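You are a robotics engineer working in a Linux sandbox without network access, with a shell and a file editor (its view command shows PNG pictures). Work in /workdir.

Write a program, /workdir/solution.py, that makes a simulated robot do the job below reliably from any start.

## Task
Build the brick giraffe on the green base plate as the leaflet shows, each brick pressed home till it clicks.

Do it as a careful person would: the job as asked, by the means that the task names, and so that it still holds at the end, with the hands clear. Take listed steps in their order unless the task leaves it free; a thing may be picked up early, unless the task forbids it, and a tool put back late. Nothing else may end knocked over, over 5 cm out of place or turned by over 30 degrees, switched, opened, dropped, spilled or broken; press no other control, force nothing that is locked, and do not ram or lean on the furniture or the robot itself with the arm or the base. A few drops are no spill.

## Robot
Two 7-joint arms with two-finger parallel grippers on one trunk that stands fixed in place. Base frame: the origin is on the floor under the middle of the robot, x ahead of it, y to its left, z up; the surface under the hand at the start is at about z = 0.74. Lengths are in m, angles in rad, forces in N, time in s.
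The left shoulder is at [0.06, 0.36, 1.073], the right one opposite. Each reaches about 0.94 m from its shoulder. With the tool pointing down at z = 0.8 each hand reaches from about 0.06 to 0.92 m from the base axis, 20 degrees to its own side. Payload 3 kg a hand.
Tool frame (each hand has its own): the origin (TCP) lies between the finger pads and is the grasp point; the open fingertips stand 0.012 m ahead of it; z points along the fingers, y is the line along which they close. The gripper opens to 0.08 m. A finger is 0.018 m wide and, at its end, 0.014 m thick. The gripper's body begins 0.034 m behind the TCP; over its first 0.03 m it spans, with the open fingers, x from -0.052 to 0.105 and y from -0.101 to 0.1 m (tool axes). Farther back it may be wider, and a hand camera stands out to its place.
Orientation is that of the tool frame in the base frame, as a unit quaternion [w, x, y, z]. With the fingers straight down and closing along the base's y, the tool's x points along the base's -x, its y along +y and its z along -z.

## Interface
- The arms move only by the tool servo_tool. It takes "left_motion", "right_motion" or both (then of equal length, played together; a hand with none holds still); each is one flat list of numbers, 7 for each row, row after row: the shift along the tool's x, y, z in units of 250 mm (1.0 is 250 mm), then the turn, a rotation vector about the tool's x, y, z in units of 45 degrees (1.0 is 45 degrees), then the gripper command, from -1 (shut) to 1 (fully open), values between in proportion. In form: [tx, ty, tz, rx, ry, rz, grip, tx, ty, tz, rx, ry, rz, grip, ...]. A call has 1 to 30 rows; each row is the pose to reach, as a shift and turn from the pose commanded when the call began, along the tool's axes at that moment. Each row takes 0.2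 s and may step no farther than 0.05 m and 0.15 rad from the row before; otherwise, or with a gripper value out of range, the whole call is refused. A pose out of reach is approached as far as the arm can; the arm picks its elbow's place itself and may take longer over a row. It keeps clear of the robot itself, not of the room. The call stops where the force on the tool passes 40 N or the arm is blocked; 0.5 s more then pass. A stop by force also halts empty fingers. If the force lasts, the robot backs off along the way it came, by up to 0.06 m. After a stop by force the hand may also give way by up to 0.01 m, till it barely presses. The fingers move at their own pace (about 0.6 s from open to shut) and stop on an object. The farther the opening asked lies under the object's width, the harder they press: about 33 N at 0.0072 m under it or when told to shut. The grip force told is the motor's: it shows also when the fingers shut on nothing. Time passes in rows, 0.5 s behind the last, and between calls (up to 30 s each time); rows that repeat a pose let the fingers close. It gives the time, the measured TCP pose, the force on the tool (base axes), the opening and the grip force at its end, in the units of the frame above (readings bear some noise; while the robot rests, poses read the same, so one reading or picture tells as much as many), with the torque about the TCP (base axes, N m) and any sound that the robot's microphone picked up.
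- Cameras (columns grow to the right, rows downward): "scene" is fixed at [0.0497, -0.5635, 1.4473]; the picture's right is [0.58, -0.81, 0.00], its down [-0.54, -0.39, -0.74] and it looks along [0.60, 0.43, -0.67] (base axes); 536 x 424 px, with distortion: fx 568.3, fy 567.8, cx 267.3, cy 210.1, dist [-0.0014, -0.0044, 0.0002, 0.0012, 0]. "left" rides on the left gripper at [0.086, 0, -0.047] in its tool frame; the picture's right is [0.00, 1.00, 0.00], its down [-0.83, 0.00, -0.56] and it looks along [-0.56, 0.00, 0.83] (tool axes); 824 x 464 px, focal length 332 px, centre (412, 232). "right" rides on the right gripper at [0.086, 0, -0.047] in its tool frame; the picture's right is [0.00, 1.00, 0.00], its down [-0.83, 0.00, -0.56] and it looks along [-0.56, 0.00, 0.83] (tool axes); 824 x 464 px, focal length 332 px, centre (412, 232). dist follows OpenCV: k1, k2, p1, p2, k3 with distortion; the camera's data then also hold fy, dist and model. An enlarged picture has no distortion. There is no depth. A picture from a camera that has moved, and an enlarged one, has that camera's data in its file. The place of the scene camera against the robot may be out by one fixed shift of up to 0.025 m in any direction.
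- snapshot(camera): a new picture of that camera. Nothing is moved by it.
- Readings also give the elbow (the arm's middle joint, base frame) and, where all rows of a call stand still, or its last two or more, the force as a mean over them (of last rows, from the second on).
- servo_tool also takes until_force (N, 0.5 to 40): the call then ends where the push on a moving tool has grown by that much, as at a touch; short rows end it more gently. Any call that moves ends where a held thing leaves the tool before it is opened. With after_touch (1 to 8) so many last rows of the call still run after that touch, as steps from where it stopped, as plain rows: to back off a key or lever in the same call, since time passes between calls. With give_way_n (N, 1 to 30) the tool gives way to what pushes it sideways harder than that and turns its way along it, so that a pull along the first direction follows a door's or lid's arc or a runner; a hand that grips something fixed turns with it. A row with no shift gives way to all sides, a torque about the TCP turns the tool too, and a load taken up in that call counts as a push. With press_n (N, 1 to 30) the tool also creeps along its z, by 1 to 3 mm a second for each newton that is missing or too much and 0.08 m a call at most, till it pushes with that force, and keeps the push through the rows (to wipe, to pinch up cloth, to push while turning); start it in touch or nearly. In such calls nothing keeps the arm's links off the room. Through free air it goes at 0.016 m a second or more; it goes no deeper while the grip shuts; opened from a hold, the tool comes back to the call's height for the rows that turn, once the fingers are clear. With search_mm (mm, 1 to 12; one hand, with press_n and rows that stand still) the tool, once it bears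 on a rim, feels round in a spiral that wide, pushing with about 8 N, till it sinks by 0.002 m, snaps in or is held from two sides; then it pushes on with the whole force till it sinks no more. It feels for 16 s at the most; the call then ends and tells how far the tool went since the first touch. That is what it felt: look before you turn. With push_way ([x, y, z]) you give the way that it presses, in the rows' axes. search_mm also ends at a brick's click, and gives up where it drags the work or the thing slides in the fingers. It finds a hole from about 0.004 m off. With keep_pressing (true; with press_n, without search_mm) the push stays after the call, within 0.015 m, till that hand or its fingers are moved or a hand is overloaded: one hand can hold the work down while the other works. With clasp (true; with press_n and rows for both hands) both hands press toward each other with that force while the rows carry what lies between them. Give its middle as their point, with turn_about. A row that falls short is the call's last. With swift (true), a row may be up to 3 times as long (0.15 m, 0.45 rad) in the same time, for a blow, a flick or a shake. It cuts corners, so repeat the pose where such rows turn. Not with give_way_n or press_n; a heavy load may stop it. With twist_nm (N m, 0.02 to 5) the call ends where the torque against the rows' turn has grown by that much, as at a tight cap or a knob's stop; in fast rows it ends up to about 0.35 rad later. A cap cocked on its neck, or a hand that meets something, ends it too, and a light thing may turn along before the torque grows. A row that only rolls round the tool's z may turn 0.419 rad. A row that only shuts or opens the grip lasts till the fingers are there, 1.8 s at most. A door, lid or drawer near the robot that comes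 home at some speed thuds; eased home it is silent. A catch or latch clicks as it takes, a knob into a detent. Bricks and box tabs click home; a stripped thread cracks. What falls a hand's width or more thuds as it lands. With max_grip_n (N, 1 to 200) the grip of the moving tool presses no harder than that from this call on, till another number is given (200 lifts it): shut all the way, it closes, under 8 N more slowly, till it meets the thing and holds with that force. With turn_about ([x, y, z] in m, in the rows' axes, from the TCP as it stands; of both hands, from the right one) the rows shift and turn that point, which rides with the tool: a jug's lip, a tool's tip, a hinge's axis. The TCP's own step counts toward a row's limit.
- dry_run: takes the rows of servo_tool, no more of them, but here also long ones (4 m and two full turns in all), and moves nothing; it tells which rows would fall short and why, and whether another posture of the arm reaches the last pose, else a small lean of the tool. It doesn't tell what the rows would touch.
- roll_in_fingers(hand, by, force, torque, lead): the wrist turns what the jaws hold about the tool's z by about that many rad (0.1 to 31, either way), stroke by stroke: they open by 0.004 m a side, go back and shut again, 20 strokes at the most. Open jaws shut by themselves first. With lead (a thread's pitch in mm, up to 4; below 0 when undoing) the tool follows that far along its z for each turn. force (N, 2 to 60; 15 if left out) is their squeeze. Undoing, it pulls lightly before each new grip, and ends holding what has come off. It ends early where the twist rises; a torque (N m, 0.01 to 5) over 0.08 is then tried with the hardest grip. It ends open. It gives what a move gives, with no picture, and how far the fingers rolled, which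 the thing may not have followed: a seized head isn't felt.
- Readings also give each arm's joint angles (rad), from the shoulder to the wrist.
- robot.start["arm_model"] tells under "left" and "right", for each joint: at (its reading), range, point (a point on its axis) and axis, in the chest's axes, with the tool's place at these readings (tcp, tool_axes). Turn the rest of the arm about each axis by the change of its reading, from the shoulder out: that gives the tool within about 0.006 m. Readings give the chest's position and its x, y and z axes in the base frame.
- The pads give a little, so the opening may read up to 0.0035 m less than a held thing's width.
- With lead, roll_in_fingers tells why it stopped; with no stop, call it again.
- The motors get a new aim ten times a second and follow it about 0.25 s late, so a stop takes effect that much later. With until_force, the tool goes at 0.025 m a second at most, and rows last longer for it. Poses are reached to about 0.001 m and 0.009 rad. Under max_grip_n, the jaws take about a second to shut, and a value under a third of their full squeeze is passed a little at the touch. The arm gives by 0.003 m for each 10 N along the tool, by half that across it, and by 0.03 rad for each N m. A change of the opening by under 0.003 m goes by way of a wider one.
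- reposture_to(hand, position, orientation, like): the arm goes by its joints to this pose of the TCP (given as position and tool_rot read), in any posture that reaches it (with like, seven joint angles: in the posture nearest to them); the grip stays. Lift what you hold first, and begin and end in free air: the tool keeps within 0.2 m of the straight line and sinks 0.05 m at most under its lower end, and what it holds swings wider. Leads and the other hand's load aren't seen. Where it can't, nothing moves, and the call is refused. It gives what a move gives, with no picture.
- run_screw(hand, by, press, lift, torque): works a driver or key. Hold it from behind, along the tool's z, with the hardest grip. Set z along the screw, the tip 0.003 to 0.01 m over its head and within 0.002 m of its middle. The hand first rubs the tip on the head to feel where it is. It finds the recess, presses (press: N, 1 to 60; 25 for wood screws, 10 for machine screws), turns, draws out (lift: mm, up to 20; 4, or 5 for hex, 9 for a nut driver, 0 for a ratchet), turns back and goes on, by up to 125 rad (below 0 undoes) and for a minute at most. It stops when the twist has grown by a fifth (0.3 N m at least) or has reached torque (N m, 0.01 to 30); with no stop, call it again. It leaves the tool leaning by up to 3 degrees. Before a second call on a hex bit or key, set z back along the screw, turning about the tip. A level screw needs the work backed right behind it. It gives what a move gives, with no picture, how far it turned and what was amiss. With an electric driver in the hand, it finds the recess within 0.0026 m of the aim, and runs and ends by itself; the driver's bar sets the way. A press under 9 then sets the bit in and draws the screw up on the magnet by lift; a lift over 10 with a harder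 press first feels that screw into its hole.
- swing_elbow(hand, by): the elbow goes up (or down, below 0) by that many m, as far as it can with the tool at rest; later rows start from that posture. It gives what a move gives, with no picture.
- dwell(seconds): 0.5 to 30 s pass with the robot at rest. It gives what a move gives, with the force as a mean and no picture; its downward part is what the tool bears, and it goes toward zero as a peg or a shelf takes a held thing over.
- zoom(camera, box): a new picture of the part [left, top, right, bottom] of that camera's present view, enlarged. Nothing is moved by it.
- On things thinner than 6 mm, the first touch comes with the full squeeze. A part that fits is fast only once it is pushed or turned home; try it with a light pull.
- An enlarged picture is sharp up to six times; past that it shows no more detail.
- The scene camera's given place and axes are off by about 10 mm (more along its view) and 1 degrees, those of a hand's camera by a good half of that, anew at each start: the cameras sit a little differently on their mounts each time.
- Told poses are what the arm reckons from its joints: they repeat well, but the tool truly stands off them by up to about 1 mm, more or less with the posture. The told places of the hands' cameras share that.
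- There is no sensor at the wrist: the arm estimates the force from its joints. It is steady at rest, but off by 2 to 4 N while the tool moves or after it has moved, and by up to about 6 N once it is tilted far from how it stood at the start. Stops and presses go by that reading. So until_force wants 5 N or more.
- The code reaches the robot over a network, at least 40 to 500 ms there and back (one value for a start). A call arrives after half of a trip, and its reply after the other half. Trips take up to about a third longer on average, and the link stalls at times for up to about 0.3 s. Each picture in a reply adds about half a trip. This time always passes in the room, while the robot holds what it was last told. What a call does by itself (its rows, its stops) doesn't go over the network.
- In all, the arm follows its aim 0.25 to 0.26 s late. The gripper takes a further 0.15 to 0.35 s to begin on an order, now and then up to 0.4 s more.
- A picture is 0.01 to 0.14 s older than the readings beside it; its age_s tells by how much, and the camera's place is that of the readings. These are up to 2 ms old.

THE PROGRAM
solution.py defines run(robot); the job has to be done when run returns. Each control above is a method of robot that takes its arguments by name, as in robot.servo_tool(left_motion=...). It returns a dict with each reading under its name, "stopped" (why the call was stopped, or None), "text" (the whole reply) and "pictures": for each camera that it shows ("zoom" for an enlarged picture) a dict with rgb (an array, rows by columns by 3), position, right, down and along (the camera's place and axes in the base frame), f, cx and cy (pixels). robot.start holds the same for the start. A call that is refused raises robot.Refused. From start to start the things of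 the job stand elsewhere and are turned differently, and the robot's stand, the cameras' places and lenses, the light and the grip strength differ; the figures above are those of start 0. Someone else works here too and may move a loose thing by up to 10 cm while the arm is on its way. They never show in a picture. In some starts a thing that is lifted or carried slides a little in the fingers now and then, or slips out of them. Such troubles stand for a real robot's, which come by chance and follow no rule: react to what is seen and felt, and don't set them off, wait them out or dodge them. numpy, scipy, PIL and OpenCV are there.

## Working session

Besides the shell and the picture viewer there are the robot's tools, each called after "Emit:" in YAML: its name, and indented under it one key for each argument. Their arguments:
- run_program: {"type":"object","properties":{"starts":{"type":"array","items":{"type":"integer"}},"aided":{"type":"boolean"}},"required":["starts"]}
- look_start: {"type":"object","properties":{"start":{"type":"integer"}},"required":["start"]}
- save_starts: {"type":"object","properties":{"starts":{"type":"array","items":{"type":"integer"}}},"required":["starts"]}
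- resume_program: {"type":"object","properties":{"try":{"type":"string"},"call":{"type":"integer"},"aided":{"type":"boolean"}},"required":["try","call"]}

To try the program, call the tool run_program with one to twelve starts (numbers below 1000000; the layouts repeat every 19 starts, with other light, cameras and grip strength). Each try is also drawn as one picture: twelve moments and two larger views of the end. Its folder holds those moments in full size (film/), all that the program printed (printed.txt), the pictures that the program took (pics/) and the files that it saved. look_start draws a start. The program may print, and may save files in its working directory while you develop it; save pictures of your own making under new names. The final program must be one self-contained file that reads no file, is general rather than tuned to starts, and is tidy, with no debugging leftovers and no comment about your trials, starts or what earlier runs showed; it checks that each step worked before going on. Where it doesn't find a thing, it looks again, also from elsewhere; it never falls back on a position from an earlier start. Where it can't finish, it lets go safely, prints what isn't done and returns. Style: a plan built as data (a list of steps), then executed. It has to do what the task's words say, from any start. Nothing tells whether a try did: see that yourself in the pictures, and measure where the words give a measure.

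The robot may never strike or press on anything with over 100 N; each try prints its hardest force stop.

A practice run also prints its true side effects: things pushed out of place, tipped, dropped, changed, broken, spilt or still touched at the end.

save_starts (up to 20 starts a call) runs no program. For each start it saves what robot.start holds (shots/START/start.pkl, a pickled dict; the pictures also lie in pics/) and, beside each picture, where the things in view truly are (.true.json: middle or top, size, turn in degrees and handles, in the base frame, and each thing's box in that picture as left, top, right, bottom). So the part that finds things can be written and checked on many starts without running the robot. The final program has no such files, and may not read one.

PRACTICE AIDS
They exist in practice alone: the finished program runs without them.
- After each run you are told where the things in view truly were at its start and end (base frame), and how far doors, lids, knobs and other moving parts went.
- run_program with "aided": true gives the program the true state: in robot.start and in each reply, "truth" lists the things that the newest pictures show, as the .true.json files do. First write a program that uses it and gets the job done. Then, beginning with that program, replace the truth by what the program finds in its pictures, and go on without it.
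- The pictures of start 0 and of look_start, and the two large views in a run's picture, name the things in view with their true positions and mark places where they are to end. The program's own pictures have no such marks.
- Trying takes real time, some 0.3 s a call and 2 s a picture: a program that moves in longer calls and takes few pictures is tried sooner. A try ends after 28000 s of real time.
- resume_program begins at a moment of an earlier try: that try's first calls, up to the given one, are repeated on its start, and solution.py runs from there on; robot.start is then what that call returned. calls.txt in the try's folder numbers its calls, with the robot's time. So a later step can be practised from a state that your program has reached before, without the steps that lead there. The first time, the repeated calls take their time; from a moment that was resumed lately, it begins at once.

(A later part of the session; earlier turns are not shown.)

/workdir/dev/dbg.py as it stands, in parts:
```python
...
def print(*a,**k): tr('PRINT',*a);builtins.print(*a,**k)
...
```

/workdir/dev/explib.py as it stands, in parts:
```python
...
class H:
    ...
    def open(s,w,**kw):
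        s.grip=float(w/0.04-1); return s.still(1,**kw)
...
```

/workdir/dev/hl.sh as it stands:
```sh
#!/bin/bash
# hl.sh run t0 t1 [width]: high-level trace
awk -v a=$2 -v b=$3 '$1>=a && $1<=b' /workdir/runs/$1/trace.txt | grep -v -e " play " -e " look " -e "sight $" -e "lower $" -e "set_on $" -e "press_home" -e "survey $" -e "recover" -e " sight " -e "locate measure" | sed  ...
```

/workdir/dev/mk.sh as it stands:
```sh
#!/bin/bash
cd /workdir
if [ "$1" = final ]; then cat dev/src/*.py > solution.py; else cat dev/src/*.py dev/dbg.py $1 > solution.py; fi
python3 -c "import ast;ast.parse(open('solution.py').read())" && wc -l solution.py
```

Emit:
run_program:
  starts: [80,81,82,83,84,85,86,87,88,89,90,91]

```text
start 80: the program ran to its end; ended at 621 s after 284 calls; force stops 1, the hardest at 40 N; side effects: none; picture: runs/025_start80/film.png
truly, at the start (base frame, m): green base plate middle [0.482, 0.045, 0.754], turned -151.0 degrees; black two-by-two brick middle [0.632, 0.157, 0.761], turned -43.0 degrees; black two-by-two brick middle [0.423, -0.17, 0.761], turned -143.0 degrees; light green two-by-two brick middle [0.611, 0.02, 0.761], turned -75.0 degrees; yellow two-by-two brick middle [0.393, -0.294, 0.761], turned -135.0 degrees; yellow two-by-two brick middle [0.634, -0.17, 0.761], turned -77.0 degrees; yellow two-by-two brick middle [0.432, 0.182, 0.761], turned 7.0 degrees; yellow two-by-two brick middle [0.463, -0.294, 0.761], turned -171.0 degrees; yellow two-by-six brick middle [0.509, 0.411, 0.761], turned -170.0 degrees; yellow two-by-two sloped brick middle [0.471, 0.297, 0.761], turned -142.0 degrees; brown two-by-two brick middle [0.549, 0.169, 0.761], turned -36.0 degrees; yellow two-by-two brick middle [0.566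, 0.308, 0.761], turned -82.0 degrees; yellow two-by-two sloped brick middle [0.61, 0.493, 0.752], turned 54.0 degrees; brown two-by-two brick middle [0.599, -0.28, 0.761], turned -34.0 degrees; yellow two-by-two brick middle [0.501, 0.518, 0.752], turned 122.0 degrees; brown two-by-two brick middle [0.658, 0.423, 0.761], turned -117.0 degrees
truly, at the end (base frame, m): green base plate middle [0.48, 0.047, 0.754], turned -150.0 degrees; black two-by-two brick middle [0.466, 0.039, 0.767], turned -60.0 degrees; black two-by-two brick middle [0.522, 0.07, 0.767], turned -150.0 degrees; light green two-by-two brick middle [0.409, 0.043, 0.767], turned -60.0 degrees; yellow two-by-two brick middle [0.466, 0.039, 0.921], turned -150.0 degrees; yellow two-by-two brick middle [0.466, 0.039, 0.844], turned -61.0 degrees; yellow two-by-two brick middle [0.522, 0.07, 0.786], turned 30.0 degrees; yellow two-by-two brick middle [0.466, 0.039, 0.882], turned -150.0 degrees; yellow two-by-six brick middle [0.494, 0.054, 0.825], turned 29.0 degrees; yellow two-by-two sloped brick middle [0.494, 0.054, 0.863], turned 30.0 degrees; brown two-by-two brick middle [0.494, 0.054, 0.844], turned -61.0 degrees; yellow two-by-two brick middle [0.466, 0.039, 0.786], turned -60.0 degrees; yellow two-by-two sloped brick middle [0.522, 0.07, 0.844], turned 30.0 degrees; brown two-by-two brick middle [0.466, 0.039, 0.902], turned -60.0 degrees; yellow two-by-two brick middle [0.522, 0.07, 0.806], turned 120.0 degrees; brown two-by-two brick middle [0.466, 0.039, 0.863], turned -150.0 degrees
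20 of 20 bricks are built in
real 1082 sim 620.5

start 81: the program ran to its end; ended at 1186 s after 446 calls; force stops 0; side effects: none; picture: runs/025_start81/film.png
truly, at the start (base frame, m): green base plate middle [0.708, -0.137, 0.754], turned 91.0 degrees; black two-by-two brick middle [0.734, -0.349, 0.761], turned -66.0 degrees; black two-by-two brick middle [0.829, -0.118, 0.761], turned 21.0 degrees; light green two-by-two brick middle [0.801, -0.307, 0.761], turned -43.0 degrees; yellow two-by-two brick middle [0.59, -0.421, 0.761], turned 103.0 degrees; yellow two-by-two brick middle [0.808, -0.198, 0.761], turned 84.0 degrees; yellow two-by-two brick middle [0.819, 0.044, 0.761], turned 35.0 degrees; yellow two-by-two brick middle [0.84, -0.043, 0.761], turned -11.0 degrees; yellow two-by-six brick middle [0.692, 0.15, 0.761], turned 84.0 degrees; yellow two-by-two sloped brick middle [0.739, 0.361, 0.752], turned -85.0 degrees; brown two-by-two brick middle [0.605, -0.096, 0.761], turned -26.0 degrees; yellow two-by-two brick middle [0.855, 0.208, 0.761], turned 169.0 degrees; yellow two-by-two sloped brick middle [0.815, 0.391, 0.752], turned 7.0 degrees; brown two-by-two brick middle [0.766, -0.462, 0.761], turned -71.0 degrees; yellow two-by-two brick middle [0.678, 0.237, 0.761], turned 98.0 degrees; brown two-by-two brick middle [0.788, 0.14, 0.761], turned -5.0 degrees
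truly, at the end (base frame, m): green base plate middle [0.708, -0.14, 0.754], turned 90.0 degrees; black two-by-two brick middle [0.707, -0.188, 0.767], turned -90.0 degrees; black two-by-two brick middle [0.708, -0.124, 0.767], turned 0.0 degrees; light green two-by-two brick middle [0.74, -0.076, 0.767], turned 0.0 degrees; yellow two-by-two brick middle [0.708, -0.124, 0.786], turned 90.0 degrees; yellow two-by-two brick middle [0.707, -0.188, 0.786], turned 90.0 degrees; yellow two-by-two brick middle [0.708, -0.124, 0.806], turned 90.0 degrees; yellow two-by-two brick middle [0.707, -0.188, 0.806], turned -90.0 degrees; yellow two-by-six brick middle [0.707, -0.156, 0.825], turned -90.0 degrees; yellow two-by-two sloped brick middle [0.707, -0.188, 0.844], turned -90.0 degrees; brown two-by-two brick middle [0.707, -0.156, 0.844], turned 90.0 degrees; yellow two-by-two brick middle [0.707, -0.124, 0.882], turned 180.0 degrees; yellow two-by-two sloped brick middle [0.707, -0.156, 0.863], turned -90.0 degrees; brown two-by-two brick middle [0.707, -0.124, 0.863], turned -90.0 degrees; yellow two-by-two brick middle [0.707, -0.124, 0.844], turned 90.0 degrees; brown two-by-two brick middle [0.707, -0.124, 0.902], turned 0.0 degrees
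  trouble: the brick slipped out of the fingers
20 of 20 bricks are built in
real 1723 sim 1185.5

start 82: the program ran to its end; ended at 725 s after 317 calls; force stops 0; side effects: none; picture: runs/025_start82/film.png
truly, at the start (base frame, m): green base plate middle [0.485, -0.111, 0.754], turned 5.0 degrees; black two-by-two brick middle [0.638, -0.201, 0.761], turned 149.0 degrees; black two-by-two brick middle [0.406, -0.395, 0.761], turned -46.0 degrees; light green two-by-two brick middle [0.627, -0.143, 0.761], turned 168.0 degrees; yellow two-by-two brick middle [0.555, -0.399, 0.761], turned -50.0 degrees; yellow two-by-two brick middle [0.615, -0.064, 0.761], turned 131.0 degrees; yellow two-by-two brick middle [0.429, 0.308, 0.761], turned 98.0 degrees; yellow two-by-two brick middle [0.52, -0.335, 0.761], turned -84.0 degrees; yellow two-by-six brick middle [0.641, 0.049, 0.761], turned -72.0 degrees; yellow two-by-two sloped brick middle [0.458, 0.423, 0.752], turned 10.0 degrees; brown two-by-two brick middle [0.467, 0.107, 0.761], turned 3.0 degrees; yellow two-by-two brick middle [0.476, 0.203, 0.761], turned -47.0 degrees; yellow two-by-two sloped brick middle [0.643, 0.312, 0.761], turned 31.0 degrees; brown two-by-two brick middle [0.456, -0.347, 0.761], turned 63.0 degrees; yellow two-by-two brick middle [0.627, 0.251, 0.761], turned 160.0 degrees; brown two-by-two brick middle [0.653, 0.184, 0.761], turned 4.0 degrees
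truly, at the end (base frame, m): green base plate middle [0.483, -0.111, 0.754], turned 5.0 degrees; black two-by-two brick middle [0.53, -0.106, 0.767], turned -175.0 degrees; black two-by-two brick middle [0.467, -0.112, 0.767], turned -85.0 degrees; light green two-by-two brick middle [0.416, -0.085, 0.767], turned -175.0 degrees; yellow two-by-two brick middle [0.53, -0.106, 0.805], turned -85.0 degrees; yellow two-by-two brick middle [0.53, -0.106, 0.786], turned 95.0 degrees; yellow two-by-two brick middle [0.467, -0.112, 0.921], turned 95.0 degrees; yellow two-by-two brick middle [0.467, -0.112, 0.786], turned -85.0 degrees; yellow two-by-six brick middle [0.499, -0.109, 0.825], turned -175.0 degrees; yellow two-by-two sloped brick middle [0.499, -0.109, 0.863], turned 5.0 degrees; brown two-by-two brick middle [0.499, -0.109, 0.844], turned -85.0 degrees; yellow two-by-two brick middle [0.467, -0.112, 0.805], turned -85.0 degrees; yellow two-by-two sloped brick middle [0.53, -0.106, 0.844], turned 5.0 degrees; brown two-by-two brick middle [0.467, -0.112, 0.902], turned 95.0 degrees; yellow two-by-two brick middle [0.467, -0.112, 0.882], turned -175.0 degrees; brown two-by-two brick middle [0.467, -0.112, 0.863], turned 5.0 degrees
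20 of 20 bricks are built in
real 1261 sim 724.7

start 83: the program ran to its end; ended at 693 s after 301 calls; force stops 0; side effects: none; picture: runs/025_start83/film.png
truly, at the start (base frame, m): green base plate middle [0.607, -0.098, 0.754], turned 91.0 degrees; black two-by-two brick middle [0.635, -0.257, 0.761], turned 171.0 degrees; black two-by-two brick middle [0.707, -0.379, 0.761], turned -78.0 degrees; light green two-by-two brick middle [0.599, -0.459, 0.761], turned -133.0 degrees; yellow two-by-two brick middle [0.699, -0.083, 0.761], turned 119.0 degrees; yellow two-by-two brick middle [0.549, -0.386, 0.761], turned -100.0 degrees; yellow two-by-two brick middle [0.557, 0.364, 0.752], turned 75.0 degrees; yellow two-by-two brick middle [0.54, -0.448, 0.761], turned -110.0 degrees; yellow two-by-six brick middle [0.73, 0.156, 0.761], turned -121.0 degrees; yellow two-by-two sloped brick middle [0.755, -0.042, 0.761], turned -168.0 degrees; brown two-by-two brick middle [0.546, 0.081, 0.761], turned 98.0 degrees; yellow two-by-two brick middle [0.498, 0.374, 0.752], turned -175.0 degrees; yellow two-by-two sloped brick middle [0.545, 0.03, 0.761], turned -178.0 degrees; brown two-by-two brick middle [0.5, -0.167, 0.761], turned -134.0 degrees; yellow two-by-two brick middle [0.698, 0.029, 0.761], turned 84.0 degrees; brown two-by-two brick middle [0.64, 0.37, 0.752], turned -137.0 degrees
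truly, at the end (base frame, m): green base plate middle [0.608, -0.095, 0.754], turned 91.0 degrees; black two-by-two brick middle [0.609, -0.143, 0.767], turned -179.0 degrees; black two-by-two brick middle [0.608, -0.079, 0.767], turned -89.0 degrees; light green two-by-two brick middle [0.639, -0.031, 0.767], turned -89.0 degrees; yellow two-by-two brick middle [0.609, -0.143, 0.786], turned 91.0 degrees; yellow two-by-two brick middle [0.608, -0.079, 0.805], turned -89.0 degrees; yellow two-by-two brick middle [0.607, -0.079, 0.882], turned 1.0 degrees; yellow two-by-two brick middle [0.609, -0.143, 0.805], turned -89.0 degrees; yellow two-by-six brick middle [0.608, -0.111, 0.825], turned -89.0 degrees; yellow two-by-two sloped brick middle [0.609, -0.143, 0.844], turned -89.0 degrees; brown two-by-two brick middle [0.608, -0.079, 0.863], turned 91.0 degrees; yellow two-by-two brick middle [0.607, -0.079, 0.921], turned -179.0 degrees; yellow two-by-two sloped brick middle [0.608, -0.111, 0.863], turned -89.0 degrees; brown two-by-two brick middle [0.608, -0.111, 0.844], turned -89.0 degrees; yellow two-by-two brick middle [0.608, -0.079, 0.786], turned 91.0 degrees; brown two-by-two brick middle [0.607, -0.079, 0.902], turned -179.0 degrees
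20 of 20 bricks are built in
real 1218 sim 692.6

start 84: the program ran to its end; ended at 809 s after 382 calls; force stops 0; side effects: none; picture: runs/025_start84/film.png
truly, at the start (base frame, m): green base plate middle [0.607, -0.098, 0.754], turned 91.0 degrees; black two-by-two brick middle [0.625, -0.382, 0.761], turned 30.0 degrees; black two-by-two brick middle [0.723, -0.411, 0.761], turned 5.0 degrees; light green two-by-two brick middle [0.654, -0.314, 0.761], turned 88.0 degrees; yellow two-by-two brick middle [0.495, -0.1, 0.761], turned -21.0 degrees; yellow two-by-two brick middle [0.648, -0.241, 0.761], turned -100.0 degrees; yellow two-by-two brick middle [0.512, -0.005, 0.761], turned 73.0 degrees; yellow two-by-two brick middle [0.724, -0.151, 0.761], turned -38.0 degrees; yellow two-by-six brick middle [0.508, 0.18, 0.761], turned -80.0 degrees; yellow two-by-two sloped brick middle [0.634, 0.06, 0.761], turned 168.0 degrees; brown two-by-two brick middle [0.441, 0.026, 0.752], turned -175.0 degrees; yellow two-by-two brick middle [0.526, 0.092, 0.761], turned -151.0 degrees; yellow two-by-two sloped brick middle [0.805, 0.258, 0.752], turned -109.0 degrees; brown two-by-two brick middle [0.544, -0.355, 0.761], turned 76.0 degrees; yellow two-by-two brick middle [0.728, 0.346, 0.752], turned 45.0 degrees; brown two-by-two brick middle [0.535, 0.39, 0.752], turned 95.0 degrees
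truly, at the end (base frame, m): green base plate middle [0.609, -0.096, 0.754], turned 93.0 degrees; black two-by-two brick middle [0.607, -0.048, 0.767], turned 3.0 degrees; black two-by-two brick middle [0.61, -0.112, 0.767], turned 3.0 degrees; light green two-by-two brick middle [0.58, -0.161, 0.767], turned 93.0 degrees; yellow two-by-two brick middle [0.607, -0.048, 0.805], turned 3.0 degrees; yellow two-by-two brick middle [0.609, -0.112, 0.805], turned -87.0 degrees; yellow two-by-two brick middle [0.607, -0.048, 0.786], turned 93.0 degrees; yellow two-by-two brick middle [0.61, -0.112, 0.786], turned -87.0 degrees; yellow two-by-six brick middle [0.608, -0.08, 0.825], turned -87.0 degrees; yellow two-by-two sloped brick middle [0.606, -0.048, 0.844], turned 93.0 degrees; brown two-by-two brick middle [0.608, -0.08, 0.844], turned -87.0 degrees; yellow two-by-two brick middle [0.609, -0.112, 0.844], turned -177.0 degrees; yellow two-by-two sloped brick middle [0.608, -0.08, 0.863], turned 93.0 degrees; brown two-by-two brick middle [0.609, -0.111, 0.902], turned 93.0 degrees; yellow two-by-two brick middle [0.608, -0.111, 0.921], turned 3.0 degrees; brown two-by-two brick middle [0.609, -0.112, 0.863], turned 93.0 degrees
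20 of 20 bricks are built in
real 1465 sim 809.2

start 85: the program ran to its end; ended at 662 s after 297 calls; force stops 0; side effects: none; picture: runs/025_start85/film.png
truly, at the start (base frame, m): green base plate middle [0.557, -0.048, 0.754], turned 91.0 degrees; black two-by-two brick middle [0.563, -0.167, 0.761], turned -28.0 degrees; black two-by-two brick middle [0.475, -0.166, 0.761], turned -150.0 degrees; light green two-by-two brick middle [0.468, -0.107, 0.761], turned -135.0 degrees; yellow two-by-two brick middle [0.644, -0.356, 0.761], turned 30.0 degrees; yellow two-by-two brick middle [0.66, -0.018, 0.761], turned -83.0 degrees; yellow two-by-two brick middle [0.418, 0.401, 0.752], turned -21.0 degrees; yellow two-by-two brick middle [0.392, -0.309, 0.752], turned 61.0 degrees; yellow two-by-six brick middle [0.469, 0.258, 0.761], turned 116.0 degrees; yellow two-by-two sloped brick middle [0.654, 0.152, 0.761], turned -178.0 degrees; brown two-by-two brick middle [0.552, 0.328, 0.761], turned -1.0 degrees; yellow two-by-two brick middle [0.389, 0.341, 0.752], turned -177.0 degrees; yellow two-by-two sloped brick middle [0.557, 0.407, 0.752], turned 67.0 degrees; brown two-by-two brick middle [0.698, -0.247, 0.761], turned 7.0 degrees; yellow two-by-two brick middle [0.494, 0.409, 0.752], turned 73.0 degrees; brown two-by-two brick middle [0.486, 0.113, 0.761], turned -172.0 degrees
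truly, at the end (base frame, m): green base plate middle [0.564, -0.048, 0.754], turned 92.0 degrees; black two-by-two brick middle [0.565, -0.064, 0.767], turned 2.0 degrees; black two-by-two brick middle [0.563, 0.0, 0.767], turned -178.0 degrees; light green two-by-two brick middle [0.534, -0.113, 0.767], turned -178.0 degrees; yellow two-by-two brick middle [0.564, -0.064, 0.806], turned 2.0 degrees; yellow two-by-two brick middle [0.563, 0.0, 0.786], turned -88.0 degrees; yellow two-by-two brick middle [0.563, 0.0, 0.806], turned 2.0 degrees; yellow two-by-two brick middle [0.563, -0.063, 0.921], turned 92.0 degrees; yellow two-by-six brick middle [0.563, -0.032, 0.825], turned 92.0 degrees; yellow two-by-two sloped brick middle [0.562, 0.0, 0.844], turned 92.0 degrees; brown two-by-two brick middle [0.564, -0.063, 0.863], turned 2.0 degrees; yellow two-by-two brick middle [0.564, -0.064, 0.844], turned -178.0 degrees; yellow two-by-two sloped brick middle [0.563, -0.032, 0.863], turned 91.0 degrees; brown two-by-two brick middle [0.563, -0.063, 0.902], turned 1.0 degrees; yellow two-by-two brick middle [0.563, -0.063, 0.882], turned 92.0 degrees; brown two-by-two brick middle [0.563, -0.032, 0.844], turned -179.0 degrees
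20 of 20 bricks are built in
real 1154 sim 661.9

start 86: the program ran to its end; ended at 826 s after 334 calls; force stops 0; side effects: none; picture: runs/025_start86/film.png
truly, at the start (base frame, m): green base plate middle [0.417, -0.102, 0.754], turned 68.0 degrees; black two-by-two brick middle [0.528, -0.071, 0.761], turned -27.0 degrees; black two-by-two brick middle [0.578, -0.302, 0.761], turned 31.0 degrees; light green two-by-two brick middle [0.349, -0.407, 0.761], turned 96.0 degrees; yellow two-by-two brick middle [0.556, -0.459, 0.761], turned 179.0 degrees; yellow two-by-two brick middle [0.49, -0.305, 0.761], turned 6.0 degrees; yellow two-by-two brick middle [0.357, 0.03, 0.761], turned 120.0 degrees; yellow two-by-two brick middle [0.542, -0.229, 0.761], turned -93.0 degrees; yellow two-by-six brick middle [0.352, 0.244, 0.761], turned -69.0 degrees; yellow two-by-two sloped brick middle [0.446, 0.079, 0.761], turned 170.0 degrees; brown two-by-two brick middle [0.653, 0.277, 0.752], turned 84.0 degrees; yellow two-by-two brick middle [0.522, 0.246, 0.761], turned 50.0 degrees; yellow two-by-two sloped brick middle [0.367, 0.095, 0.761], turned 51.0 degrees; brown two-by-two brick middle [0.41, -0.418, 0.761], turned -69.0 degrees; yellow two-by-two brick middle [0.581, 0.093, 0.761], turned 164.0 degrees; brown two-by-two brick middle [0.478, 0.025, 0.761], turned -71.0 degrees
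truly, at the end (base frame, m): green base plate middle [0.414, -0.101, 0.754], turned 68.0 degrees; black two-by-two brick middle [0.432, -0.057, 0.767], turned -22.0 degrees; black two-by-two brick middle [0.408, -0.116, 0.767], turned 68.0 degrees; light green two-by-two brick middle [0.361, -0.149, 0.767], turned 158.0 degrees; yellow two-by-two brick middle [0.408, -0.116, 0.921], turned 159.0 degrees; yellow two-by-two brick middle [0.408, -0.116, 0.844], turned 68.0 degrees; yellow two-by-two brick middle [0.432, -0.057, 0.786], turned 158.0 degrees; yellow two-by-two brick middle [0.408, -0.116, 0.805], turned -22.0 degrees; yellow two-by-six brick middle [0.42, -0.086, 0.825], turned -112.0 degrees; yellow two-by-two sloped brick middle [0.42, -0.086, 0.863], turned 69.0 degrees; brown two-by-two brick middle [0.408, -0.116, 0.901], turned 69.0 degrees; yellow two-by-two brick middle [0.432, -0.057, 0.806], turned 68.0 degrees; yellow two-by-two sloped brick middle [0.432, -0.056, 0.844], turned 68.0 degrees; brown two-by-two brick middle [0.408, -0.116, 0.863], turned -22.0 degrees; yellow two-by-two brick middle [0.408, -0.116, 0.786], turned 158.0 degrees; brown two-by-two brick middle [0.42, -0.086, 0.844], turned -112.0 degrees
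  trouble: the brick slipped out of the fingers
  trouble: the brick slipped out of the fingers
20 of 20 bricks are built in
real 1396 sim 826.2

start 87: the program ran to its end; ended at 796 s after 314 calls; force stops 0; side effects: none; picture: runs/025_start87/film.png
truly, at the start (base frame, m): green base plate middle [0.442, -0.176, 0.754], turned 12.0 degrees; black two-by-two brick middle [0.42, -0.512, 0.761], turned -66.0 degrees; black two-by-two brick middle [0.306, -0.486, 0.761], turned 88.0 degrees; light green two-by-two brick middle [0.363, -0.448, 0.761], turned -87.0 degrees; yellow two-by-two brick middle [0.357, -0.317, 0.761], turned 150.0 degrees; yellow two-by-two brick middle [0.284, -0.431, 0.761], turned 63.0 degrees; yellow two-by-two brick middle [0.376, -0.025, 0.761], turned 27.0 degrees; yellow two-by-two brick middle [0.469, -0.484, 0.761], turned -179.0 degrees; yellow two-by-six brick middle [0.357, 0.174, 0.761], turned -91.0 degrees; yellow two-by-two sloped brick middle [0.511, 0.075, 0.761], turned -133.0 degrees; brown two-by-two brick middle [0.294, 0.101, 0.761], turned 67.0 degrees; yellow two-by-two brick middle [0.605, 0.2, 0.752], turned 53.0 degrees; yellow two-by-two sloped brick middle [0.415, 0.123, 0.761], turned -175.0 degrees; brown two-by-two brick middle [0.488, -0.309, 0.761], turned 41.0 degrees; yellow two-by-two brick middle [0.453, -0.001, 0.761], turned -73.0 degrees; brown two-by-two brick middle [0.497, 0.215, 0.761], turned 51.0 degrees
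truly, at the end (base frame, m): green base plate middle [0.44, -0.178, 0.754], turned 13.0 degrees; black two-by-two brick middle [0.487, -0.167, 0.767], turned -77.0 degrees; black two-by-two brick middle [0.425, -0.181, 0.767], turned -167.0 degrees; light green two-by-two brick middle [0.371, -0.161, 0.767], turned -77.0 degrees; yellow two-by-two brick middle [0.425, -0.181, 0.882], turned 103.0 degrees; yellow two-by-two brick middle [0.424, -0.181, 0.921], turned -167.0 degrees; yellow two-by-two brick middle [0.425, -0.181, 0.786], turned 13.0 degrees; yellow two-by-two brick middle [0.487, -0.167, 0.806], turned -167.0 degrees; yellow two-by-six brick middle [0.456, -0.174, 0.825], turned -167.0 degrees; yellow two-by-two sloped brick middle [0.456, -0.174, 0.863], turned 14.0 degrees; brown two-by-two brick middle [0.456, -0.174, 0.844], turned 13.0 degrees; yellow two-by-two brick middle [0.425, -0.181, 0.805], turned 13.0 degrees; yellow two-by-two sloped brick middle [0.487, -0.166, 0.844], turned 13.0 degrees; brown two-by-two brick middle [0.425, -0.181, 0.863], turned 13.0 degrees; yellow two-by-two brick middle [0.487, -0.167, 0.786], turned -77.0 degrees; brown two-by-two brick middle [0.425, -0.181, 0.901], turned 13.0 degrees
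  trouble: the brick slipped out of the fingers
20 of 20 bricks are built in
real 1316 sim 795.5

start 88: the program ran to its end; ended at 866 s after 383 calls; force stops 0; side effects: none; picture: runs/025_start88/film.png
truly, at the start (base frame, m): green base plate middle [0.707, -0.148, 0.754], turned 91.0 degrees; black two-by-two brick middle [0.838, -0.433, 0.761], turned -1.0 degrees; black two-by-two brick middle [0.616, -0.491, 0.761], turned 56.0 degrees; light green two-by-two brick middle [0.837, -0.292, 0.761], turned 22.0 degrees; yellow two-by-two brick middle [0.54, -0.499, 0.752], turned 37.0 degrees; yellow two-by-two brick middle [0.829, -0.219, 0.761], turned 139.0 degrees; yellow two-by-two brick middle [0.718, -0.024, 0.761], turned -6.0 degrees; yellow two-by-two brick middle [0.606, -0.401, 0.761], turned 42.0 degrees; yellow two-by-six brick middle [0.748, 0.323, 0.752], turned 41.0 degrees; yellow two-by-two sloped brick middle [0.543, 0.201, 0.752], turned 80.0 degrees; brown two-by-two brick middle [0.803, 0.128, 0.761], turned 95.0 degrees; yellow two-by-two brick middle [0.856, -0.105, 0.761], turned -115.0 degrees; yellow two-by-two sloped brick middle [0.839, 0.019, 0.761], turned -29.0 degrees; brown two-by-two brick middle [0.829, -0.372, 0.761], turned 139.0 degrees; yellow two-by-two brick middle [0.679, 0.22, 0.761], turned 138.0 degrees; brown two-by-two brick middle [0.622, -0.091, 0.761], turned 136.0 degrees
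truly, at the end (base frame, m): green base plate middle [0.709, -0.151, 0.754], turned 91.0 degrees; black two-by-two brick middle [0.709, -0.135, 0.767], turned 1.0 degrees; black two-by-two brick middle [0.71, -0.199, 0.767], turned 91.0 degrees; light green two-by-two brick middle [0.74, -0.087, 0.767], turned 1.0 degrees; yellow two-by-two brick middle [0.708, -0.135, 0.882], turned 1.0 degrees; yellow two-by-two brick middle [0.709, -0.135, 0.786], turned 91.0 degrees; yellow two-by-two brick middle [0.71, -0.199, 0.786], turned 1.0 degrees; yellow two-by-two brick middle [0.71, -0.199, 0.805], turned 1.0 degrees; yellow two-by-six brick middle [0.709, -0.167, 0.825], turned -89.0 degrees; yellow two-by-two sloped brick middle [0.709, -0.167, 0.863], turned -89.0 degrees; brown two-by-two brick middle [0.708, -0.135, 0.902], turned 91.0 degrees; yellow two-by-two brick middle [0.709, -0.135, 0.805], turned -179.0 degrees; yellow two-by-two sloped brick middle [0.71, -0.199, 0.844], turned -89.0 degrees; brown two-by-two brick middle [0.708, -0.135, 0.863], turned -179.0 degrees; yellow two-by-two brick middle [0.709, -0.135, 0.844], turned -179.0 degrees; brown two-by-two brick middle [0.709, -0.167, 0.844], turned -89.0 degrees
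20 of 20 bricks are built in
real 1392 sim 865.5

start 89: the program ran to its end; ended at 681 s after 308 calls; force stops 0; side effects: none; picture: runs/025_start89/film.png
truly, at the start (base frame, m): green base plate middle [0.575, -0.077, 0.754], turned -162.0 degrees; black two-by-two brick middle [0.522, -0.359, 0.761], turned 2.0 degrees; black two-by-two brick middle [0.616, -0.208, 0.761], turned -121.0 degrees; light green two-by-two brick middle [0.458, -0.272, 0.761], turned 162.0 degrees; yellow two-by-two brick middle [0.56, -0.246, 0.761], turned -23.0 degrees; yellow two-by-two brick middle [0.447, -0.028, 0.761], turned -176.0 degrees; yellow two-by-two brick middle [0.392, 0.192, 0.761], turned 156.0 degrees; yellow two-by-two brick middle [0.389, -0.089, 0.761], turned 168.0 degrees; yellow two-by-six brick middle [0.594, 0.296, 0.761], turned -86.0 degrees; yellow two-by-two sloped brick middle [0.354, 0.375, 0.752], turned 47.0 degrees; brown two-by-two brick middle [0.449, 0.267, 0.761], turned -23.0 degrees; yellow two-by-two brick middle [0.494, 0.1, 0.761], turned -6.0 degrees; yellow two-by-two sloped brick middle [0.77, 0.246, 0.752], turned 60.0 degrees; brown two-by-two brick middle [0.341, -0.384, 0.752], turned 48.0 degrees; yellow two-by-two brick middle [0.549, 0.15, 0.761], turned -164.0 degrees; brown two-by-two brick middle [0.612, 0.146, 0.761], turned -20.0 degrees
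truly, at the end (base frame, m): green base plate middle [0.575, -0.077, 0.754], turned -162.0 degrees; black two-by-two brick middle [0.56, -0.082, 0.767], turned 18.0 degrees; black two-by-two brick middle [0.621, -0.061, 0.767], turned -161.0 degrees; light green two-by-two brick middle [0.505, -0.067, 0.767], turned -162.0 degrees; yellow two-by-two brick middle [0.56, -0.082, 0.786], turned 18.0 degrees; yellow two-by-two brick middle [0.621, -0.061, 0.786], turned -161.0 degrees; yellow two-by-two brick middle [0.56, -0.082, 0.882], turned 108.0 degrees; yellow two-by-two brick middle [0.56, -0.082, 0.805], turned -162.0 degrees; yellow two-by-six brick middle [0.591, -0.072, 0.825], turned -161.0 degrees; yellow two-by-two sloped brick middle [0.591, -0.072, 0.863], turned 19.0 degrees; brown two-by-two brick middle [0.56, -0.082, 0.863], turned 18.0 degrees; yellow two-by-two brick middle [0.621, -0.061, 0.805], turned 19.0 degrees; yellow two-by-two sloped brick middle [0.621, -0.061, 0.844], turned 19.0 degrees; brown two-by-two brick middle [0.56, -0.082, 0.901], turned 18.0 degrees; yellow two-by-two brick middle [0.56, -0.082, 0.844], turned -162.0 degrees; brown two-by-two brick middle [0.591, -0.072, 0.844], turned -72.0 degrees
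20 of 20 bricks are built in
real 1169 sim 680.9

start 90: the program ran to its end; ended at 683 s after 284 calls; force stops 0; side effects: none; picture: runs/025_start90/film.png
truly, at the start (base frame, m): green base plate middle [0.527, -0.071, 0.754], turned -92.0 degrees; black two-by-two brick middle [0.74, -0.12, 0.761], turned 70.0 degrees; black two-by-two brick middle [0.657, -0.422, 0.761], turned -89.0 degrees; light green two-by-two brick middle [0.706, -0.413, 0.761], turned -70.0 degrees; yellow two-by-two brick middle [0.694, -0.261, 0.761], turned -134.0 degrees; yellow two-by-two brick middle [0.604, -0.275, 0.761], turned -161.0 degrees; yellow two-by-two brick middle [0.688, 0.029, 0.761], turned 92.0 degrees; yellow two-by-two brick middle [0.6, -0.41, 0.761], turned -174.0 degrees; yellow two-by-six brick middle [0.52, 0.388, 0.752], turned -164.0 degrees; yellow two-by-two sloped brick middle [0.517, 0.172, 0.761], turned -155.0 degrees; brown two-by-two brick middle [0.75, 0.434, 0.752], turned 50.0 degrees; yellow two-by-two brick middle [0.735, 0.248, 0.761], turned 33.0 degrees; yellow two-by-two sloped brick middle [0.618, 0.438, 0.752], turned 113.0 degrees; brown two-by-two brick middle [0.643, -0.331, 0.761], turned -62.0 degrees; yellow two-by-two brick middle [0.691, 0.108, 0.761], turned 127.0 degrees; brown two-by-two brick middle [0.611, 0.124, 0.761], turned -138.0 degrees
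truly, at the end (base frame, m): green base plate middle [0.529, -0.07, 0.754], turned -92.0 degrees; black two-by-two brick middle [0.527, -0.118, 0.767], turned 88.0 degrees; black two-by-two brick middle [0.53, -0.054, 0.767], turned -92.0 degrees; light green two-by-two brick middle [0.564, -0.008, 0.767], turned -92.0 degrees; yellow two-by-two brick middle [0.527, -0.118, 0.805], turned -92.0 degrees; yellow two-by-two brick middle [0.527, -0.118, 0.786], turned 178.0 degrees; yellow two-by-two brick middle [0.53, -0.054, 0.786], turned 88.0 degrees; yellow two-by-two brick middle [0.53, -0.054, 0.805], turned 178.0 degrees; yellow two-by-six brick middle [0.528, -0.086, 0.825], turned 87.0 degrees; yellow two-by-two sloped brick middle [0.527, -0.118, 0.844], turned -93.0 degrees; brown two-by-two brick middle [0.529, -0.054, 0.901], turned 88.0 degrees; yellow two-by-two brick middle [0.529, -0.055, 0.921], turned -2.0 degrees; yellow two-by-two sloped brick middle [0.528, -0.086, 0.863], turned -93.0 degrees; brown two-by-two brick middle [0.528, -0.086, 0.844], turned -3.0 degrees; yellow two-by-two brick middle [0.529, -0.054, 0.844], turned 88.0 degrees; brown two-by-two brick middle [0.529, -0.054, 0.863], turned 178.0 degrees
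20 of 20 bricks are built in
real 1193 sim 683.2

start 91: the program ran to its end; ended at 643 s after 277 calls; force stops 0; side effects: none; picture: runs/025_start91/film.png
truly, at the start (base frame, m): green base plate middle [0.453, 0.001, 0.754], turned -169.0 degrees; black two-by-two brick middle [0.368, 0.108, 0.761], turned -91.0 degrees; black two-by-two brick middle [0.378, -0.354, 0.761], turned 87.0 degrees; light green two-by-two brick middle [0.352, -0.302, 0.761], turned -159.0 degrees; yellow two-by-two brick middle [0.546, -0.239, 0.761], turned 107.0 degrees; yellow two-by-two brick middle [0.445, -0.115, 0.761], turned 105.0 degrees; yellow two-by-two brick middle [0.308, 0.081, 0.761], turned -56.0 degrees; yellow two-by-two brick middle [0.433, -0.295, 0.761], turned -44.0 degrees; yellow two-by-six brick middle [0.377, 0.314, 0.761], turned 169.0 degrees; yellow two-by-two sloped brick middle [0.463, 0.412, 0.752], turned -26.0 degrees; brown two-by-two brick middle [0.331, -0.089, 0.761], turned 164.0 degrees; yellow two-by-two brick middle [0.382, 0.449, 0.752], turned -107.0 degrees; yellow two-by-two sloped brick middle [0.324, 0.157, 0.761], turned 69.0 degrees; brown two-by-two brick middle [0.509, -0.144, 0.761], turned 104.0 degrees; yellow two-by-two brick middle [0.476, 0.111, 0.761], turned 103.0 degrees; brown two-by-two brick middle [0.411, 0.248, 0.761], turned -22.0 degrees
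truly, at the end (base frame, m): green base plate middle [0.455, 0.005, 0.754], turned -169.0 degrees; black two-by-two brick middle [0.408, -0.005, 0.767], turned -79.0 degrees; black two-by-two brick middle [0.471, 0.008, 0.767], turned 101.0 degrees; light green two-by-two brick middle [0.524, -0.014, 0.767], turned -79.0 degrees; yellow two-by-two brick middle [0.471, 0.008, 0.844], turned 101.0 degrees; yellow two-by-two brick middle [0.408, -0.005, 0.786], turned 101.0 degrees; yellow two-by-two brick middle [0.408, -0.005, 0.805], turned -79.0 degrees; yellow two-by-two brick middle [0.47, 0.007, 0.921], turned -79.0 degrees; yellow two-by-six brick middle [0.44, 0.001, 0.825], turned 11.0 degrees; yellow two-by-two sloped brick middle [0.44, 0.001, 0.863], turned -169.0 degrees; brown two-by-two brick middle [0.44, 0.001, 0.844], turned 101.0 degrees; yellow two-by-two brick middle [0.471, 0.007, 0.882], turned -79.0 degrees; yellow two-by-two sloped brick middle [0.408, -0.005, 0.844], turned -169.0 degrees; brown two-by-two brick middle [0.471, 0.008, 0.863], turned 101.0 degrees; yellow two-by-two brick middle [0.471, 0.008, 0.786], turned 101.0 degrees; brown two-by-two brick middle [0.471, 0.007, 0.902], turned 11.0 degrees
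20 of 20 bricks are built in
real 1126 sim 643.3
```

```bash
cd /workdir; grep -n -B6 -A4 "STOP" runs/025_start80/trace.txt | grep -B6 -A4 -v -E "changed by as|^--" | grep -B6 -A5 -E "STOP.*(passed|over|40|too|exceed|block)" | sed 's/  */ /g' | cut -c1-250 | head -30; grep -h -o "STOP.*" runs/025*/trace.txt | sed 's/row [0-9]*//; s/left\|right//' | cut -c1-70 | sort | uniq -c; python3 dev/t40.py '025_*' | tail -20; grep -c "pop" runs/025*/trace.txt | tr '\n' ' '
```

```text
49- 115.7 locate sight sup 0.90 seen 2.54 [-0.9 1.3 0.2] r[ 0. -0. -0.1]
50- 115.7 -> sight plate [482.7 44.1 749.2] h-151.1 tilt0.0 grip [ 0.9 -0.1 18.5] h179.7 tilt0.3
51- 115.7 set_on 
52- 115.7 lower 
53- 118.5 play r 4 {'until_force': 9} [524.3 67.2 783.1] h28.7 tilt0.3 err [ 0.4 0.2 -0.3] F [-1. -0.2 0.8] op 0.0307 g 43.0 
54- 119.5 play r 2 {'until_force': 9} [524.3 67.1 782.1] h28.7 tilt0.3 err [0.2 0. 0.2] F [-0.2 0.3 0.5] op 0.0307 g 43.1 
55: 121.2 play r 6 {'until_force': 6} [524.4 67.6 777.5] h28.7 tilt0.2 err [0.2 0.5 4.6] F [0.3 0.3 1.6] op 0.0307 g 42.6 STOP stopped in row 6 (right hand): the force on the tool changed by as muc 
56- 121.2 -> lower rel [-0.7 -0.4 3.1] r[-0.2 -0. 0. ]
57- 123.4 play r 8 {'press_n': 20} [524.5 67.4 774.3] h28.7 tilt0.0 err [ 0.1 -0.2 -3.2] F [-1.7 -1.4 20.1] op 0.0307 g 42.4 HEARD click
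58- 123.4 -> set_on True rel [-0.8 -0.1 -0.1] r[-0.2 0.2 0. ]
59- 123.4 press_home 
--
74- 139.9 locate sight sup 0.86 seen 3.42 [ 1. -1.5 -0.4] r[-0. 0. 0.]
75- 139.9 -> sight plate [481.1 44.9 748.9] h-151.0 tilt0.0 grip [-0. 0.2 18.8] h89.6 tilt0.3
76- 139.9 set_on 
77- 139.9 lower 
78- 142.9 play l 4 {'until_force': 9} [467.2 37. 783.2] h-61.5 tilt0.3 err [-0. 0.1 -0.1] F [-1. -1.5 0.7] op 0.0306 g 43.2 
79- 143.9 play l 2 {'until_force': 9} [467.2 36.7 781.9] h-61.5 tilt0.8 err [-0. -0.3 0.1] F [-1.6 -1. -0.5] op 0.0306 g 42.9 
80: 145.5 play l 6 {'until_force': 6} [467.8 36.1 777.2] h-61.5 tilt0.1 err [ 0.6 -0.7 4.4] F [-1.4 0.2 0.5] op 0.0306 g 43.6 STOP stopped in row 5 (left hand): the force on the tool changed by as much 
81- 145.5 -> lower rel [-0.1 0.9 2.9] r[-0.2 0. -0.1]
82- 147.7 play l 8 {'press_n': 20} [467.7 36.4 774.3] h-61.5 tilt0.2 err [-0.1 0.3 -2.9] F [-3.6 1.8 20.2] op 0.0306 g 43.3 HEARD click
83- 147.7 -> set_on True rel [-0.2 0.6 -0. ] r[-0.1 0.1 -0.1]
84- 147.7 press_home 
--
98- 159.6 locate sight sup 0.82 seen 2.75 [-0.1 -0.3 0.3] r[-0. 0. -0.1]
99- 159.6 -> sight plate [481.1 45.1 749.1] h-151.1 tilt0.0 grip [-0. 0.2 18.4] h89.9 tilt0.7
100- 159.6 set_on 
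101- 159.6 lower 
102- 162.8 play l 4 {'until_force': 9} [409.3 42. 783. ] h-61.6 tilt1.1 err [-0.4 -0.1 -0.1] F [-0.3 -1.4 -0.3] op 0.0307 g 42.2 
103- 163.8 play l 2 {'until_force': 9} [409.8 42.2 781.6] h-61.0 tilt1.0 err [ 0.3 0.1 -0. ] F [-0.6 -1.3 -0.6] op 0.0307 g 43.0 
      2 STOP stopped in  ( hand): the force on the tool changed by as mu 
    150 STOP stopped in  ( hand): the force on the tool changed by as muc 
    136 STOP stopped in  ( hand): the force on the tool changed by as much 
      7 STOP stopped in  ( hand): the force on the tool changed by as much HEA
      1 STOP stopped in  ( hand): the force on the tool passed its limit a HEA
      1 STOP stopped in  ( hand): the held thing left the tool; the comm 
      2 STOP stopped in  ( hand): the held thing left the tool; the comm HEARD
      1 STOP stopped in  ( hand): the held thing left the tool; the comma HEAR
  2.6-2.8 hit 28 miss 0
  2.8-3.0 hit 42 miss 0
  3.0-3.2 hit 57 miss 1
  3.2-3.4 hit 31 miss 2
  3.4-3.6 hit 16 miss 0
  3.6-3.8 hit 11 miss 3
  3.8-4.0 hit 4 miss 2
  4.0-4.2 hit 5 miss 1
  4.2-4.4 hit 2 miss 1
horns
  -2.0-2.4 hit 24 miss 0
  3.0-3.2 hit 0 miss 3
  3.2-3.4 hit 0 miss 1
  3.4-3.6 hit 0 miss 1
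  3.6-3.8 hit 0 miss 2
  3.8-4.0 hit 0 miss 2
  4.2-4.4 hit 0 miss 1
  4.6-4.8 hit 0 miss 3
  4.8-5.0 hit 0 miss 2
[(0, 12, 0), (1, 14, 2), (2, 12, 0), (3, 12, 0), (4, 12, 0), (5, 13, 1), (6, 12, 0), (7, 12, 0), (8, 12, 0), (9, 12, 0), (10, 12, 0), (11, 15, 4), (12, 12, 0), (13, 14, 2), (14, 12, 0), (15, 12, 0), (16, 13, 1), (17, 12, 0), (18, 18, 6), (19, 21, 9)]
runs/025_start80/trace.txt:0 runs/025_start81/trace.txt:0 runs/025_start82/trace.txt:0 runs/025_start83/trace.txt:0 runs/025_start84/trace.txt:0 runs/025_start85/trace.txt:0 runs/025_start86/trace.txt:0 runs/025_start87/trace.txt:0 runs/025_start88/trace.txt:0 runs/025_start89/trace.txt:0 runs/025_start90/trace.txt:0 runs/025_start91/trace.txt:0 
```

```bash
cd /workdir; grep -B5 -A4 "passed its limit" runs/025_start80/trace.txt | sed 's/  */ /g' | cut -c1-230; python3 - <<'EOF'
import glob,collections
for f in sorted(glob.glob('runs/025*/trace.txt')):
    c=collections.Counter();k=None
    for l in open(f):
        if 'carry_out ====' in l:k=int(l.split()[3])
        if '-> set_on False' in l:c[k]+=1
    print(f[5:-10],dict(c))
EOF
dev/hl.sh 025_start81 0 2000 | grep -E "PRINT|lay_down|inspect|carry_out" | awk '{print $1,$2,$3,$4,$5,$6}' | tr '\n' ';' | cut -c1-2500
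```

```text
 159.6 lower 
 162.8 play l 4 {'until_force': 9} [409.3 42. 783. ] h-61.6 tilt1.1 err [-0.4 -0.1 -0.1] F [-0.3 -1.4 -0.3] op 0.0307 g 42.2 
 163.8 play l 2 {'until_force': 9} [409.8 42.2 781.6] h-61.0 tilt1.0 err [ 0.3 0.1 -0. ] F [-0.6 -1.3 -0.6] op 0.0307 g 43.0 
 165.7 play l 6 {'until_force': 6} [410. 42.5 777. ] h-60.9 tilt0.5 err [0.2 0.3 4.4] F [-1.1 -0.6 -1.6] op 0.0307 g 42.1 STOP stopped in row 6 (left hand): the force on the tool changed by as much 
 165.7 -> lower rel [-0.5 -0.2 2.9] r[-0.2 0. 0.3]
 166.8 play l 8 {'press_n': 20} [410.1 42.9 773.9] h-60.9 tilt0.5 err [ 0.1 0.4 -3.1] F [-2.2 -0.3 0.2] op 0.0307 g 43.2 STOP stopped in row 3 (left hand): the force on the tool passed its limit a HEARD click
 166.8 -> set_on True rel [-0.7 -0.5 -0.2] r[-0.2 0. 0.3]
 166.8 press_home 
 168.6 play l 4 [410.2 42.8 819.3] h-60.9 tilt0.7 err [ 0.1 -0.1 0.4] F [ 1.4 0.9 -2.8] op 0.0437 g 0.0 
 168.6 -> press_home loose 0
025_start80 {13: 1}
025_start81 {1: 1, 11: 1}
025_start82 {5: 1, 18: 3}
025_start83 {11: 1}
025_start84 {1: 1, 11: 1, 16: 1, 19: 7}
025_start85 {18: 1, 19: 1}
025_start86 {}
025_start87 {11: 1}
025_start88 {13: 1, 18: 2}
025_start89 {19: 1}
025_start90 {}
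025_start91 {}
96.1 carry_out ======== 0 black 2x2;118.4 inspect black 2x2 [ 734.;121.3 -> inspect []  ;144.8 carry_out ======== 1 black 2x2;153.3 lay_down [ 790.5 -124.1 748.7];200.9 carry_out ======== 2 light green;225.9 carry_out ======== 3 yellow 2x2;248.9 carry_out ======== 4 yellow 2x2;273.5 carry_out ======== 5 yellow 2x2;283.7 lay_down [ 615.4 -154.1 748.7];315.3 carry_out ======== 6 yellow 2x2;330.4 lay_down [ 615.4 -154.1 748.7];369.8 carry_out ======== 7 yellow 2x6;382.3 lay_down [673.7 -4.5 748.7] h148.8;427.1 carry_out ======== 8 yellow 2x2;439.1 lay_down [ 615.4 -169. 748.7];477.6 carry_out ======== 9 brown 2x2;503.4 carry_out ======== 10 yellow 2x2;515.7 lay_down [702.9 -19.4 748.7] h-130.8;556.8 carry_out ======== 11 brown 2x2;604.2 carry_out ======== 12 yellow 2x2;617.5 lay_down [644.6 -4.5 748.7] h28.2;662.8 carry_out ======== 13 yellow 2x2;677.5 lay_down [659.2 -4.5 748.7] h-51.4;716.8 carry_out ======== 14 brown 2x2;731.3 lay_down [659.2 -4.5 748.7] h-51.4;769.3 carry_out ======== 15 yellow 2x2;781.9 lay_down [644.6 -4.5 748.7] h28.2;821.4 carry_out ======== 16 yellow 2x3;831.7 lay_down [ 615.4 -258.8 748.7];865.3 carry_out ======== 17 yellow 2x3;877.9 lay_down [644.6 10.5 748.7] h-50.9;920.5 carry_out ======== 18 black horn;935.2 PRINT trouble: the brick slipped;952.4 inspect black None [ 584.;990.6 -> inspect ['black None [;999.0 carry_out ======== 18 black horn;1003.8 inspect black horn [ 594.;1012.6 -> inspect ['black horn [;1031.5 lay_down [663.6 133.9 756.6] h25.0;1042.1 inspect black horn [659. 144.;1045.2 -> inspect ['black horn [657.;1054.7 lay_down [662.2 146.4 756.8] h-49.7;1065.9 inspect black horn [660. 145.;1069.4 -> inspect ['black horn [664.;1089.4 lay_down [ 601. -215. 748.7];1128.8 carry_out ======== 19 black horn;1142.7 lay_down [601.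 -35.5 748.7] h-56.2;1185.5 PRINT 20 of 20 bricks;
```

```bash
cd /workdir; awk '/carry_out ======== 19/{p=1} p' runs/025_start84/trace.txt | grep -E "sight plate|lower rel|locate measure|look|set_on [TF]" | grep -v "f=332" | sed 's/  */ /g' | cut -c1-140
```

```text
 665.1 look 63 left f=1100
 673.6 look 64 left f=647
 673.6 locate measure sup 0.53 seen 0.09 [ 0.5 -0.1 0.1] r[ 0.6 0.3 -0. ]
 673.6 locate measure sup 0.53 seen 0.09 [ 0.4 8.4 -1.3] r[23.6 0.4 -0.1]
 673.6 -> sight plate [607. -95.7 749.9] h-87.5 tilt0.0 grip [-0.2 0.6 18.7] h-89.9 tilt0.6
 680.0 -> lower rel [ 0.3 -0.1 3.4] r[ 0.1 0.3 -0.4]
 680.0 -> set_on False rel [ 0.3 -0.1 3.4] r[ 0.1 0.3 -0.4]
 690.4 look 66 left f=649
 690.4 locate measure sup 0.60 seen 0.09 [-0. 0.1 0.2] r[-0.3 -0. 0. ]
 690.4 locate measure sup 0.60 seen 0.09 [-0. 8.5 -1.3] r[22.7 0. 0. ]
 690.4 -> sight plate [607.2 -95.6 750. ] h-87.3 tilt0.0 grip [-0.2 0.4 18.6] h-89.9 tilt0.4
 697.2 -> lower rel [-0. 0.3 3.6] r[-0.2 0.3 -0.1]
 697.2 -> set_on False rel [-0. 0.3 3.6] r[-0.2 0.3 -0.1]
 707.9 look 68 left f=649
 707.9 locate measure sup 0.61 seen 0.09 [ 0. -0.1 -0. ] r[-0.2 -0. 0. ]
 707.9 locate measure sup 0.62 seen 0.09 [-0. 8.2 -1.7] r[23. 0. 0.]
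 707.9 -> sight plate [607.2 -95.5 749.9] h-87.4 tilt0.0 grip [-0.2 0.7 18.7] h-89.9 tilt0.5
 715.0 -> lower rel [-0. 0.1 3.1] r[-0. -0.1 -0.2]
 715.0 -> set_on False rel [-0. 0.1 3.1] r[-0. -0.1 -0.2]
 725.0 look 70 left f=650
 725.0 locate measure sup 0.57 seen 0.09 [-0. 0.1 0. ] r[0. 0.1 0. ]
 725.0 locate measure sup 0.58 seen 0.09 [-0. 8.5 -1.5] r[23. 0.2 0.1]
 725.0 -> sight plate [606.9 -95.6 749.9] h-87.5 tilt0.0 grip [-0.2 0.6 18.7] h-89.9 tilt0.5
 731.8 -> lower rel [0. 0.8 3.3] r[ 0.1 0.1 -0.1]
 731.8 -> set_on False rel [0. 0.8 3.3] r[ 0.1 0.1 -0.1]
 742.7 look 72 left f=650
 742.7 locate measure sup 0.54 seen 0.09 [-0. 0.1 0. ] r[-0. -0.1 -0. ]
 742.7 locate measure sup 0.55 seen 0.09 [-0. 8.5 -1.5] r[23. -0. 0.1]
 742.7 -> sight plate [607.2 -95.6 749.8] h-87.4 tilt0.0 grip [-0.2 0.6 18.7] h-89.9 tilt0.5
 749.5 -> lower rel [0.7 0.2 3.6] r[ 0.2 -0.2 0.1]
 749.5 -> set_on False rel [0.7 0.2 3.6] r[ 0.2 -0.2 0.1]
 759.4 look 74 left f=645
 759.4 locate measure sup 0.57 seen 0.09 [-0. 0. 0.] r[-0. 0.1 0. ]
 759.4 locate measure sup 0.58 seen 0.09 [-0. 8.4 -1.6] r[23. 0. 0.1]
 759.4 -> sight plate [607.5 -95.4 750. ] h-87.5 tilt0.0 grip [-0.2 0.7 18.8] h-89.9 tilt0.6
 766.1 -> lower rel [-0.5 0.7 3.1] r[-0.1 0.1 0.2]
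 766.1 -> set_on False rel [-0.5 0.7 3.1] r[-0.1 0.1 0.2]
 775.8 look 76 left f=656
 775.8 locate measure sup 0.60 seen 0.09 [-0. 0.1 0.1] r[-0. 0. 0.]
 775.8 locate measure sup 0.60 seen 0.09 [-0. 8.6 -1.4] r[22.9 0.1 0.1]
 775.8 -> sight plate [607.6 -95.6 750.2] h-87.4 tilt0.0 grip [-0.2 0.6 18.7] h-89.9 tilt0.6
 782.4 -> lower rel [0.1 0.5 3. ] r[ 0.2 -0.2 0.1]
 782.4 -> set_on False rel [0.1 0.5 3. ] r[ 0.2 -0.2 0.1]
 792.4 look 78 left f=647
 792.4 locate measure sup 0.58 seen 0.09 [0. 0.2 0.1] r[-0.1 0.1 -0. ]
 792.4 locate measure sup 0.59 seen 0.09 [ 0. 8.6 -1.4] r[22.9 0.1 0.1]
 792.4 -> sight plate [607.2 -95.5 749.9] h-87.3 tilt0.0 grip [-0.2 0.5 18.6] h-89.9 tilt0.6
 799.0 -> lower rel [ 0.2 -0.8 1.1] r[-0.3 0.4 -0. ]
 801.2 -> set_on True rel [ 0.1 -0.8 -0.6] r[ 0.1 0. -0. ]
```

```bash
cd /workdir; dev/mk.sh final; grep -n -i -E "open\(|pickle|debug|trial|start [0-9]|TODO" solution.py; md5sum solution.py; cp solution.py dev/final_v5.py
```

```text
1900 solution.py
4dfdb17177652afc9e31b8f549ddf4a3  solution.py
```

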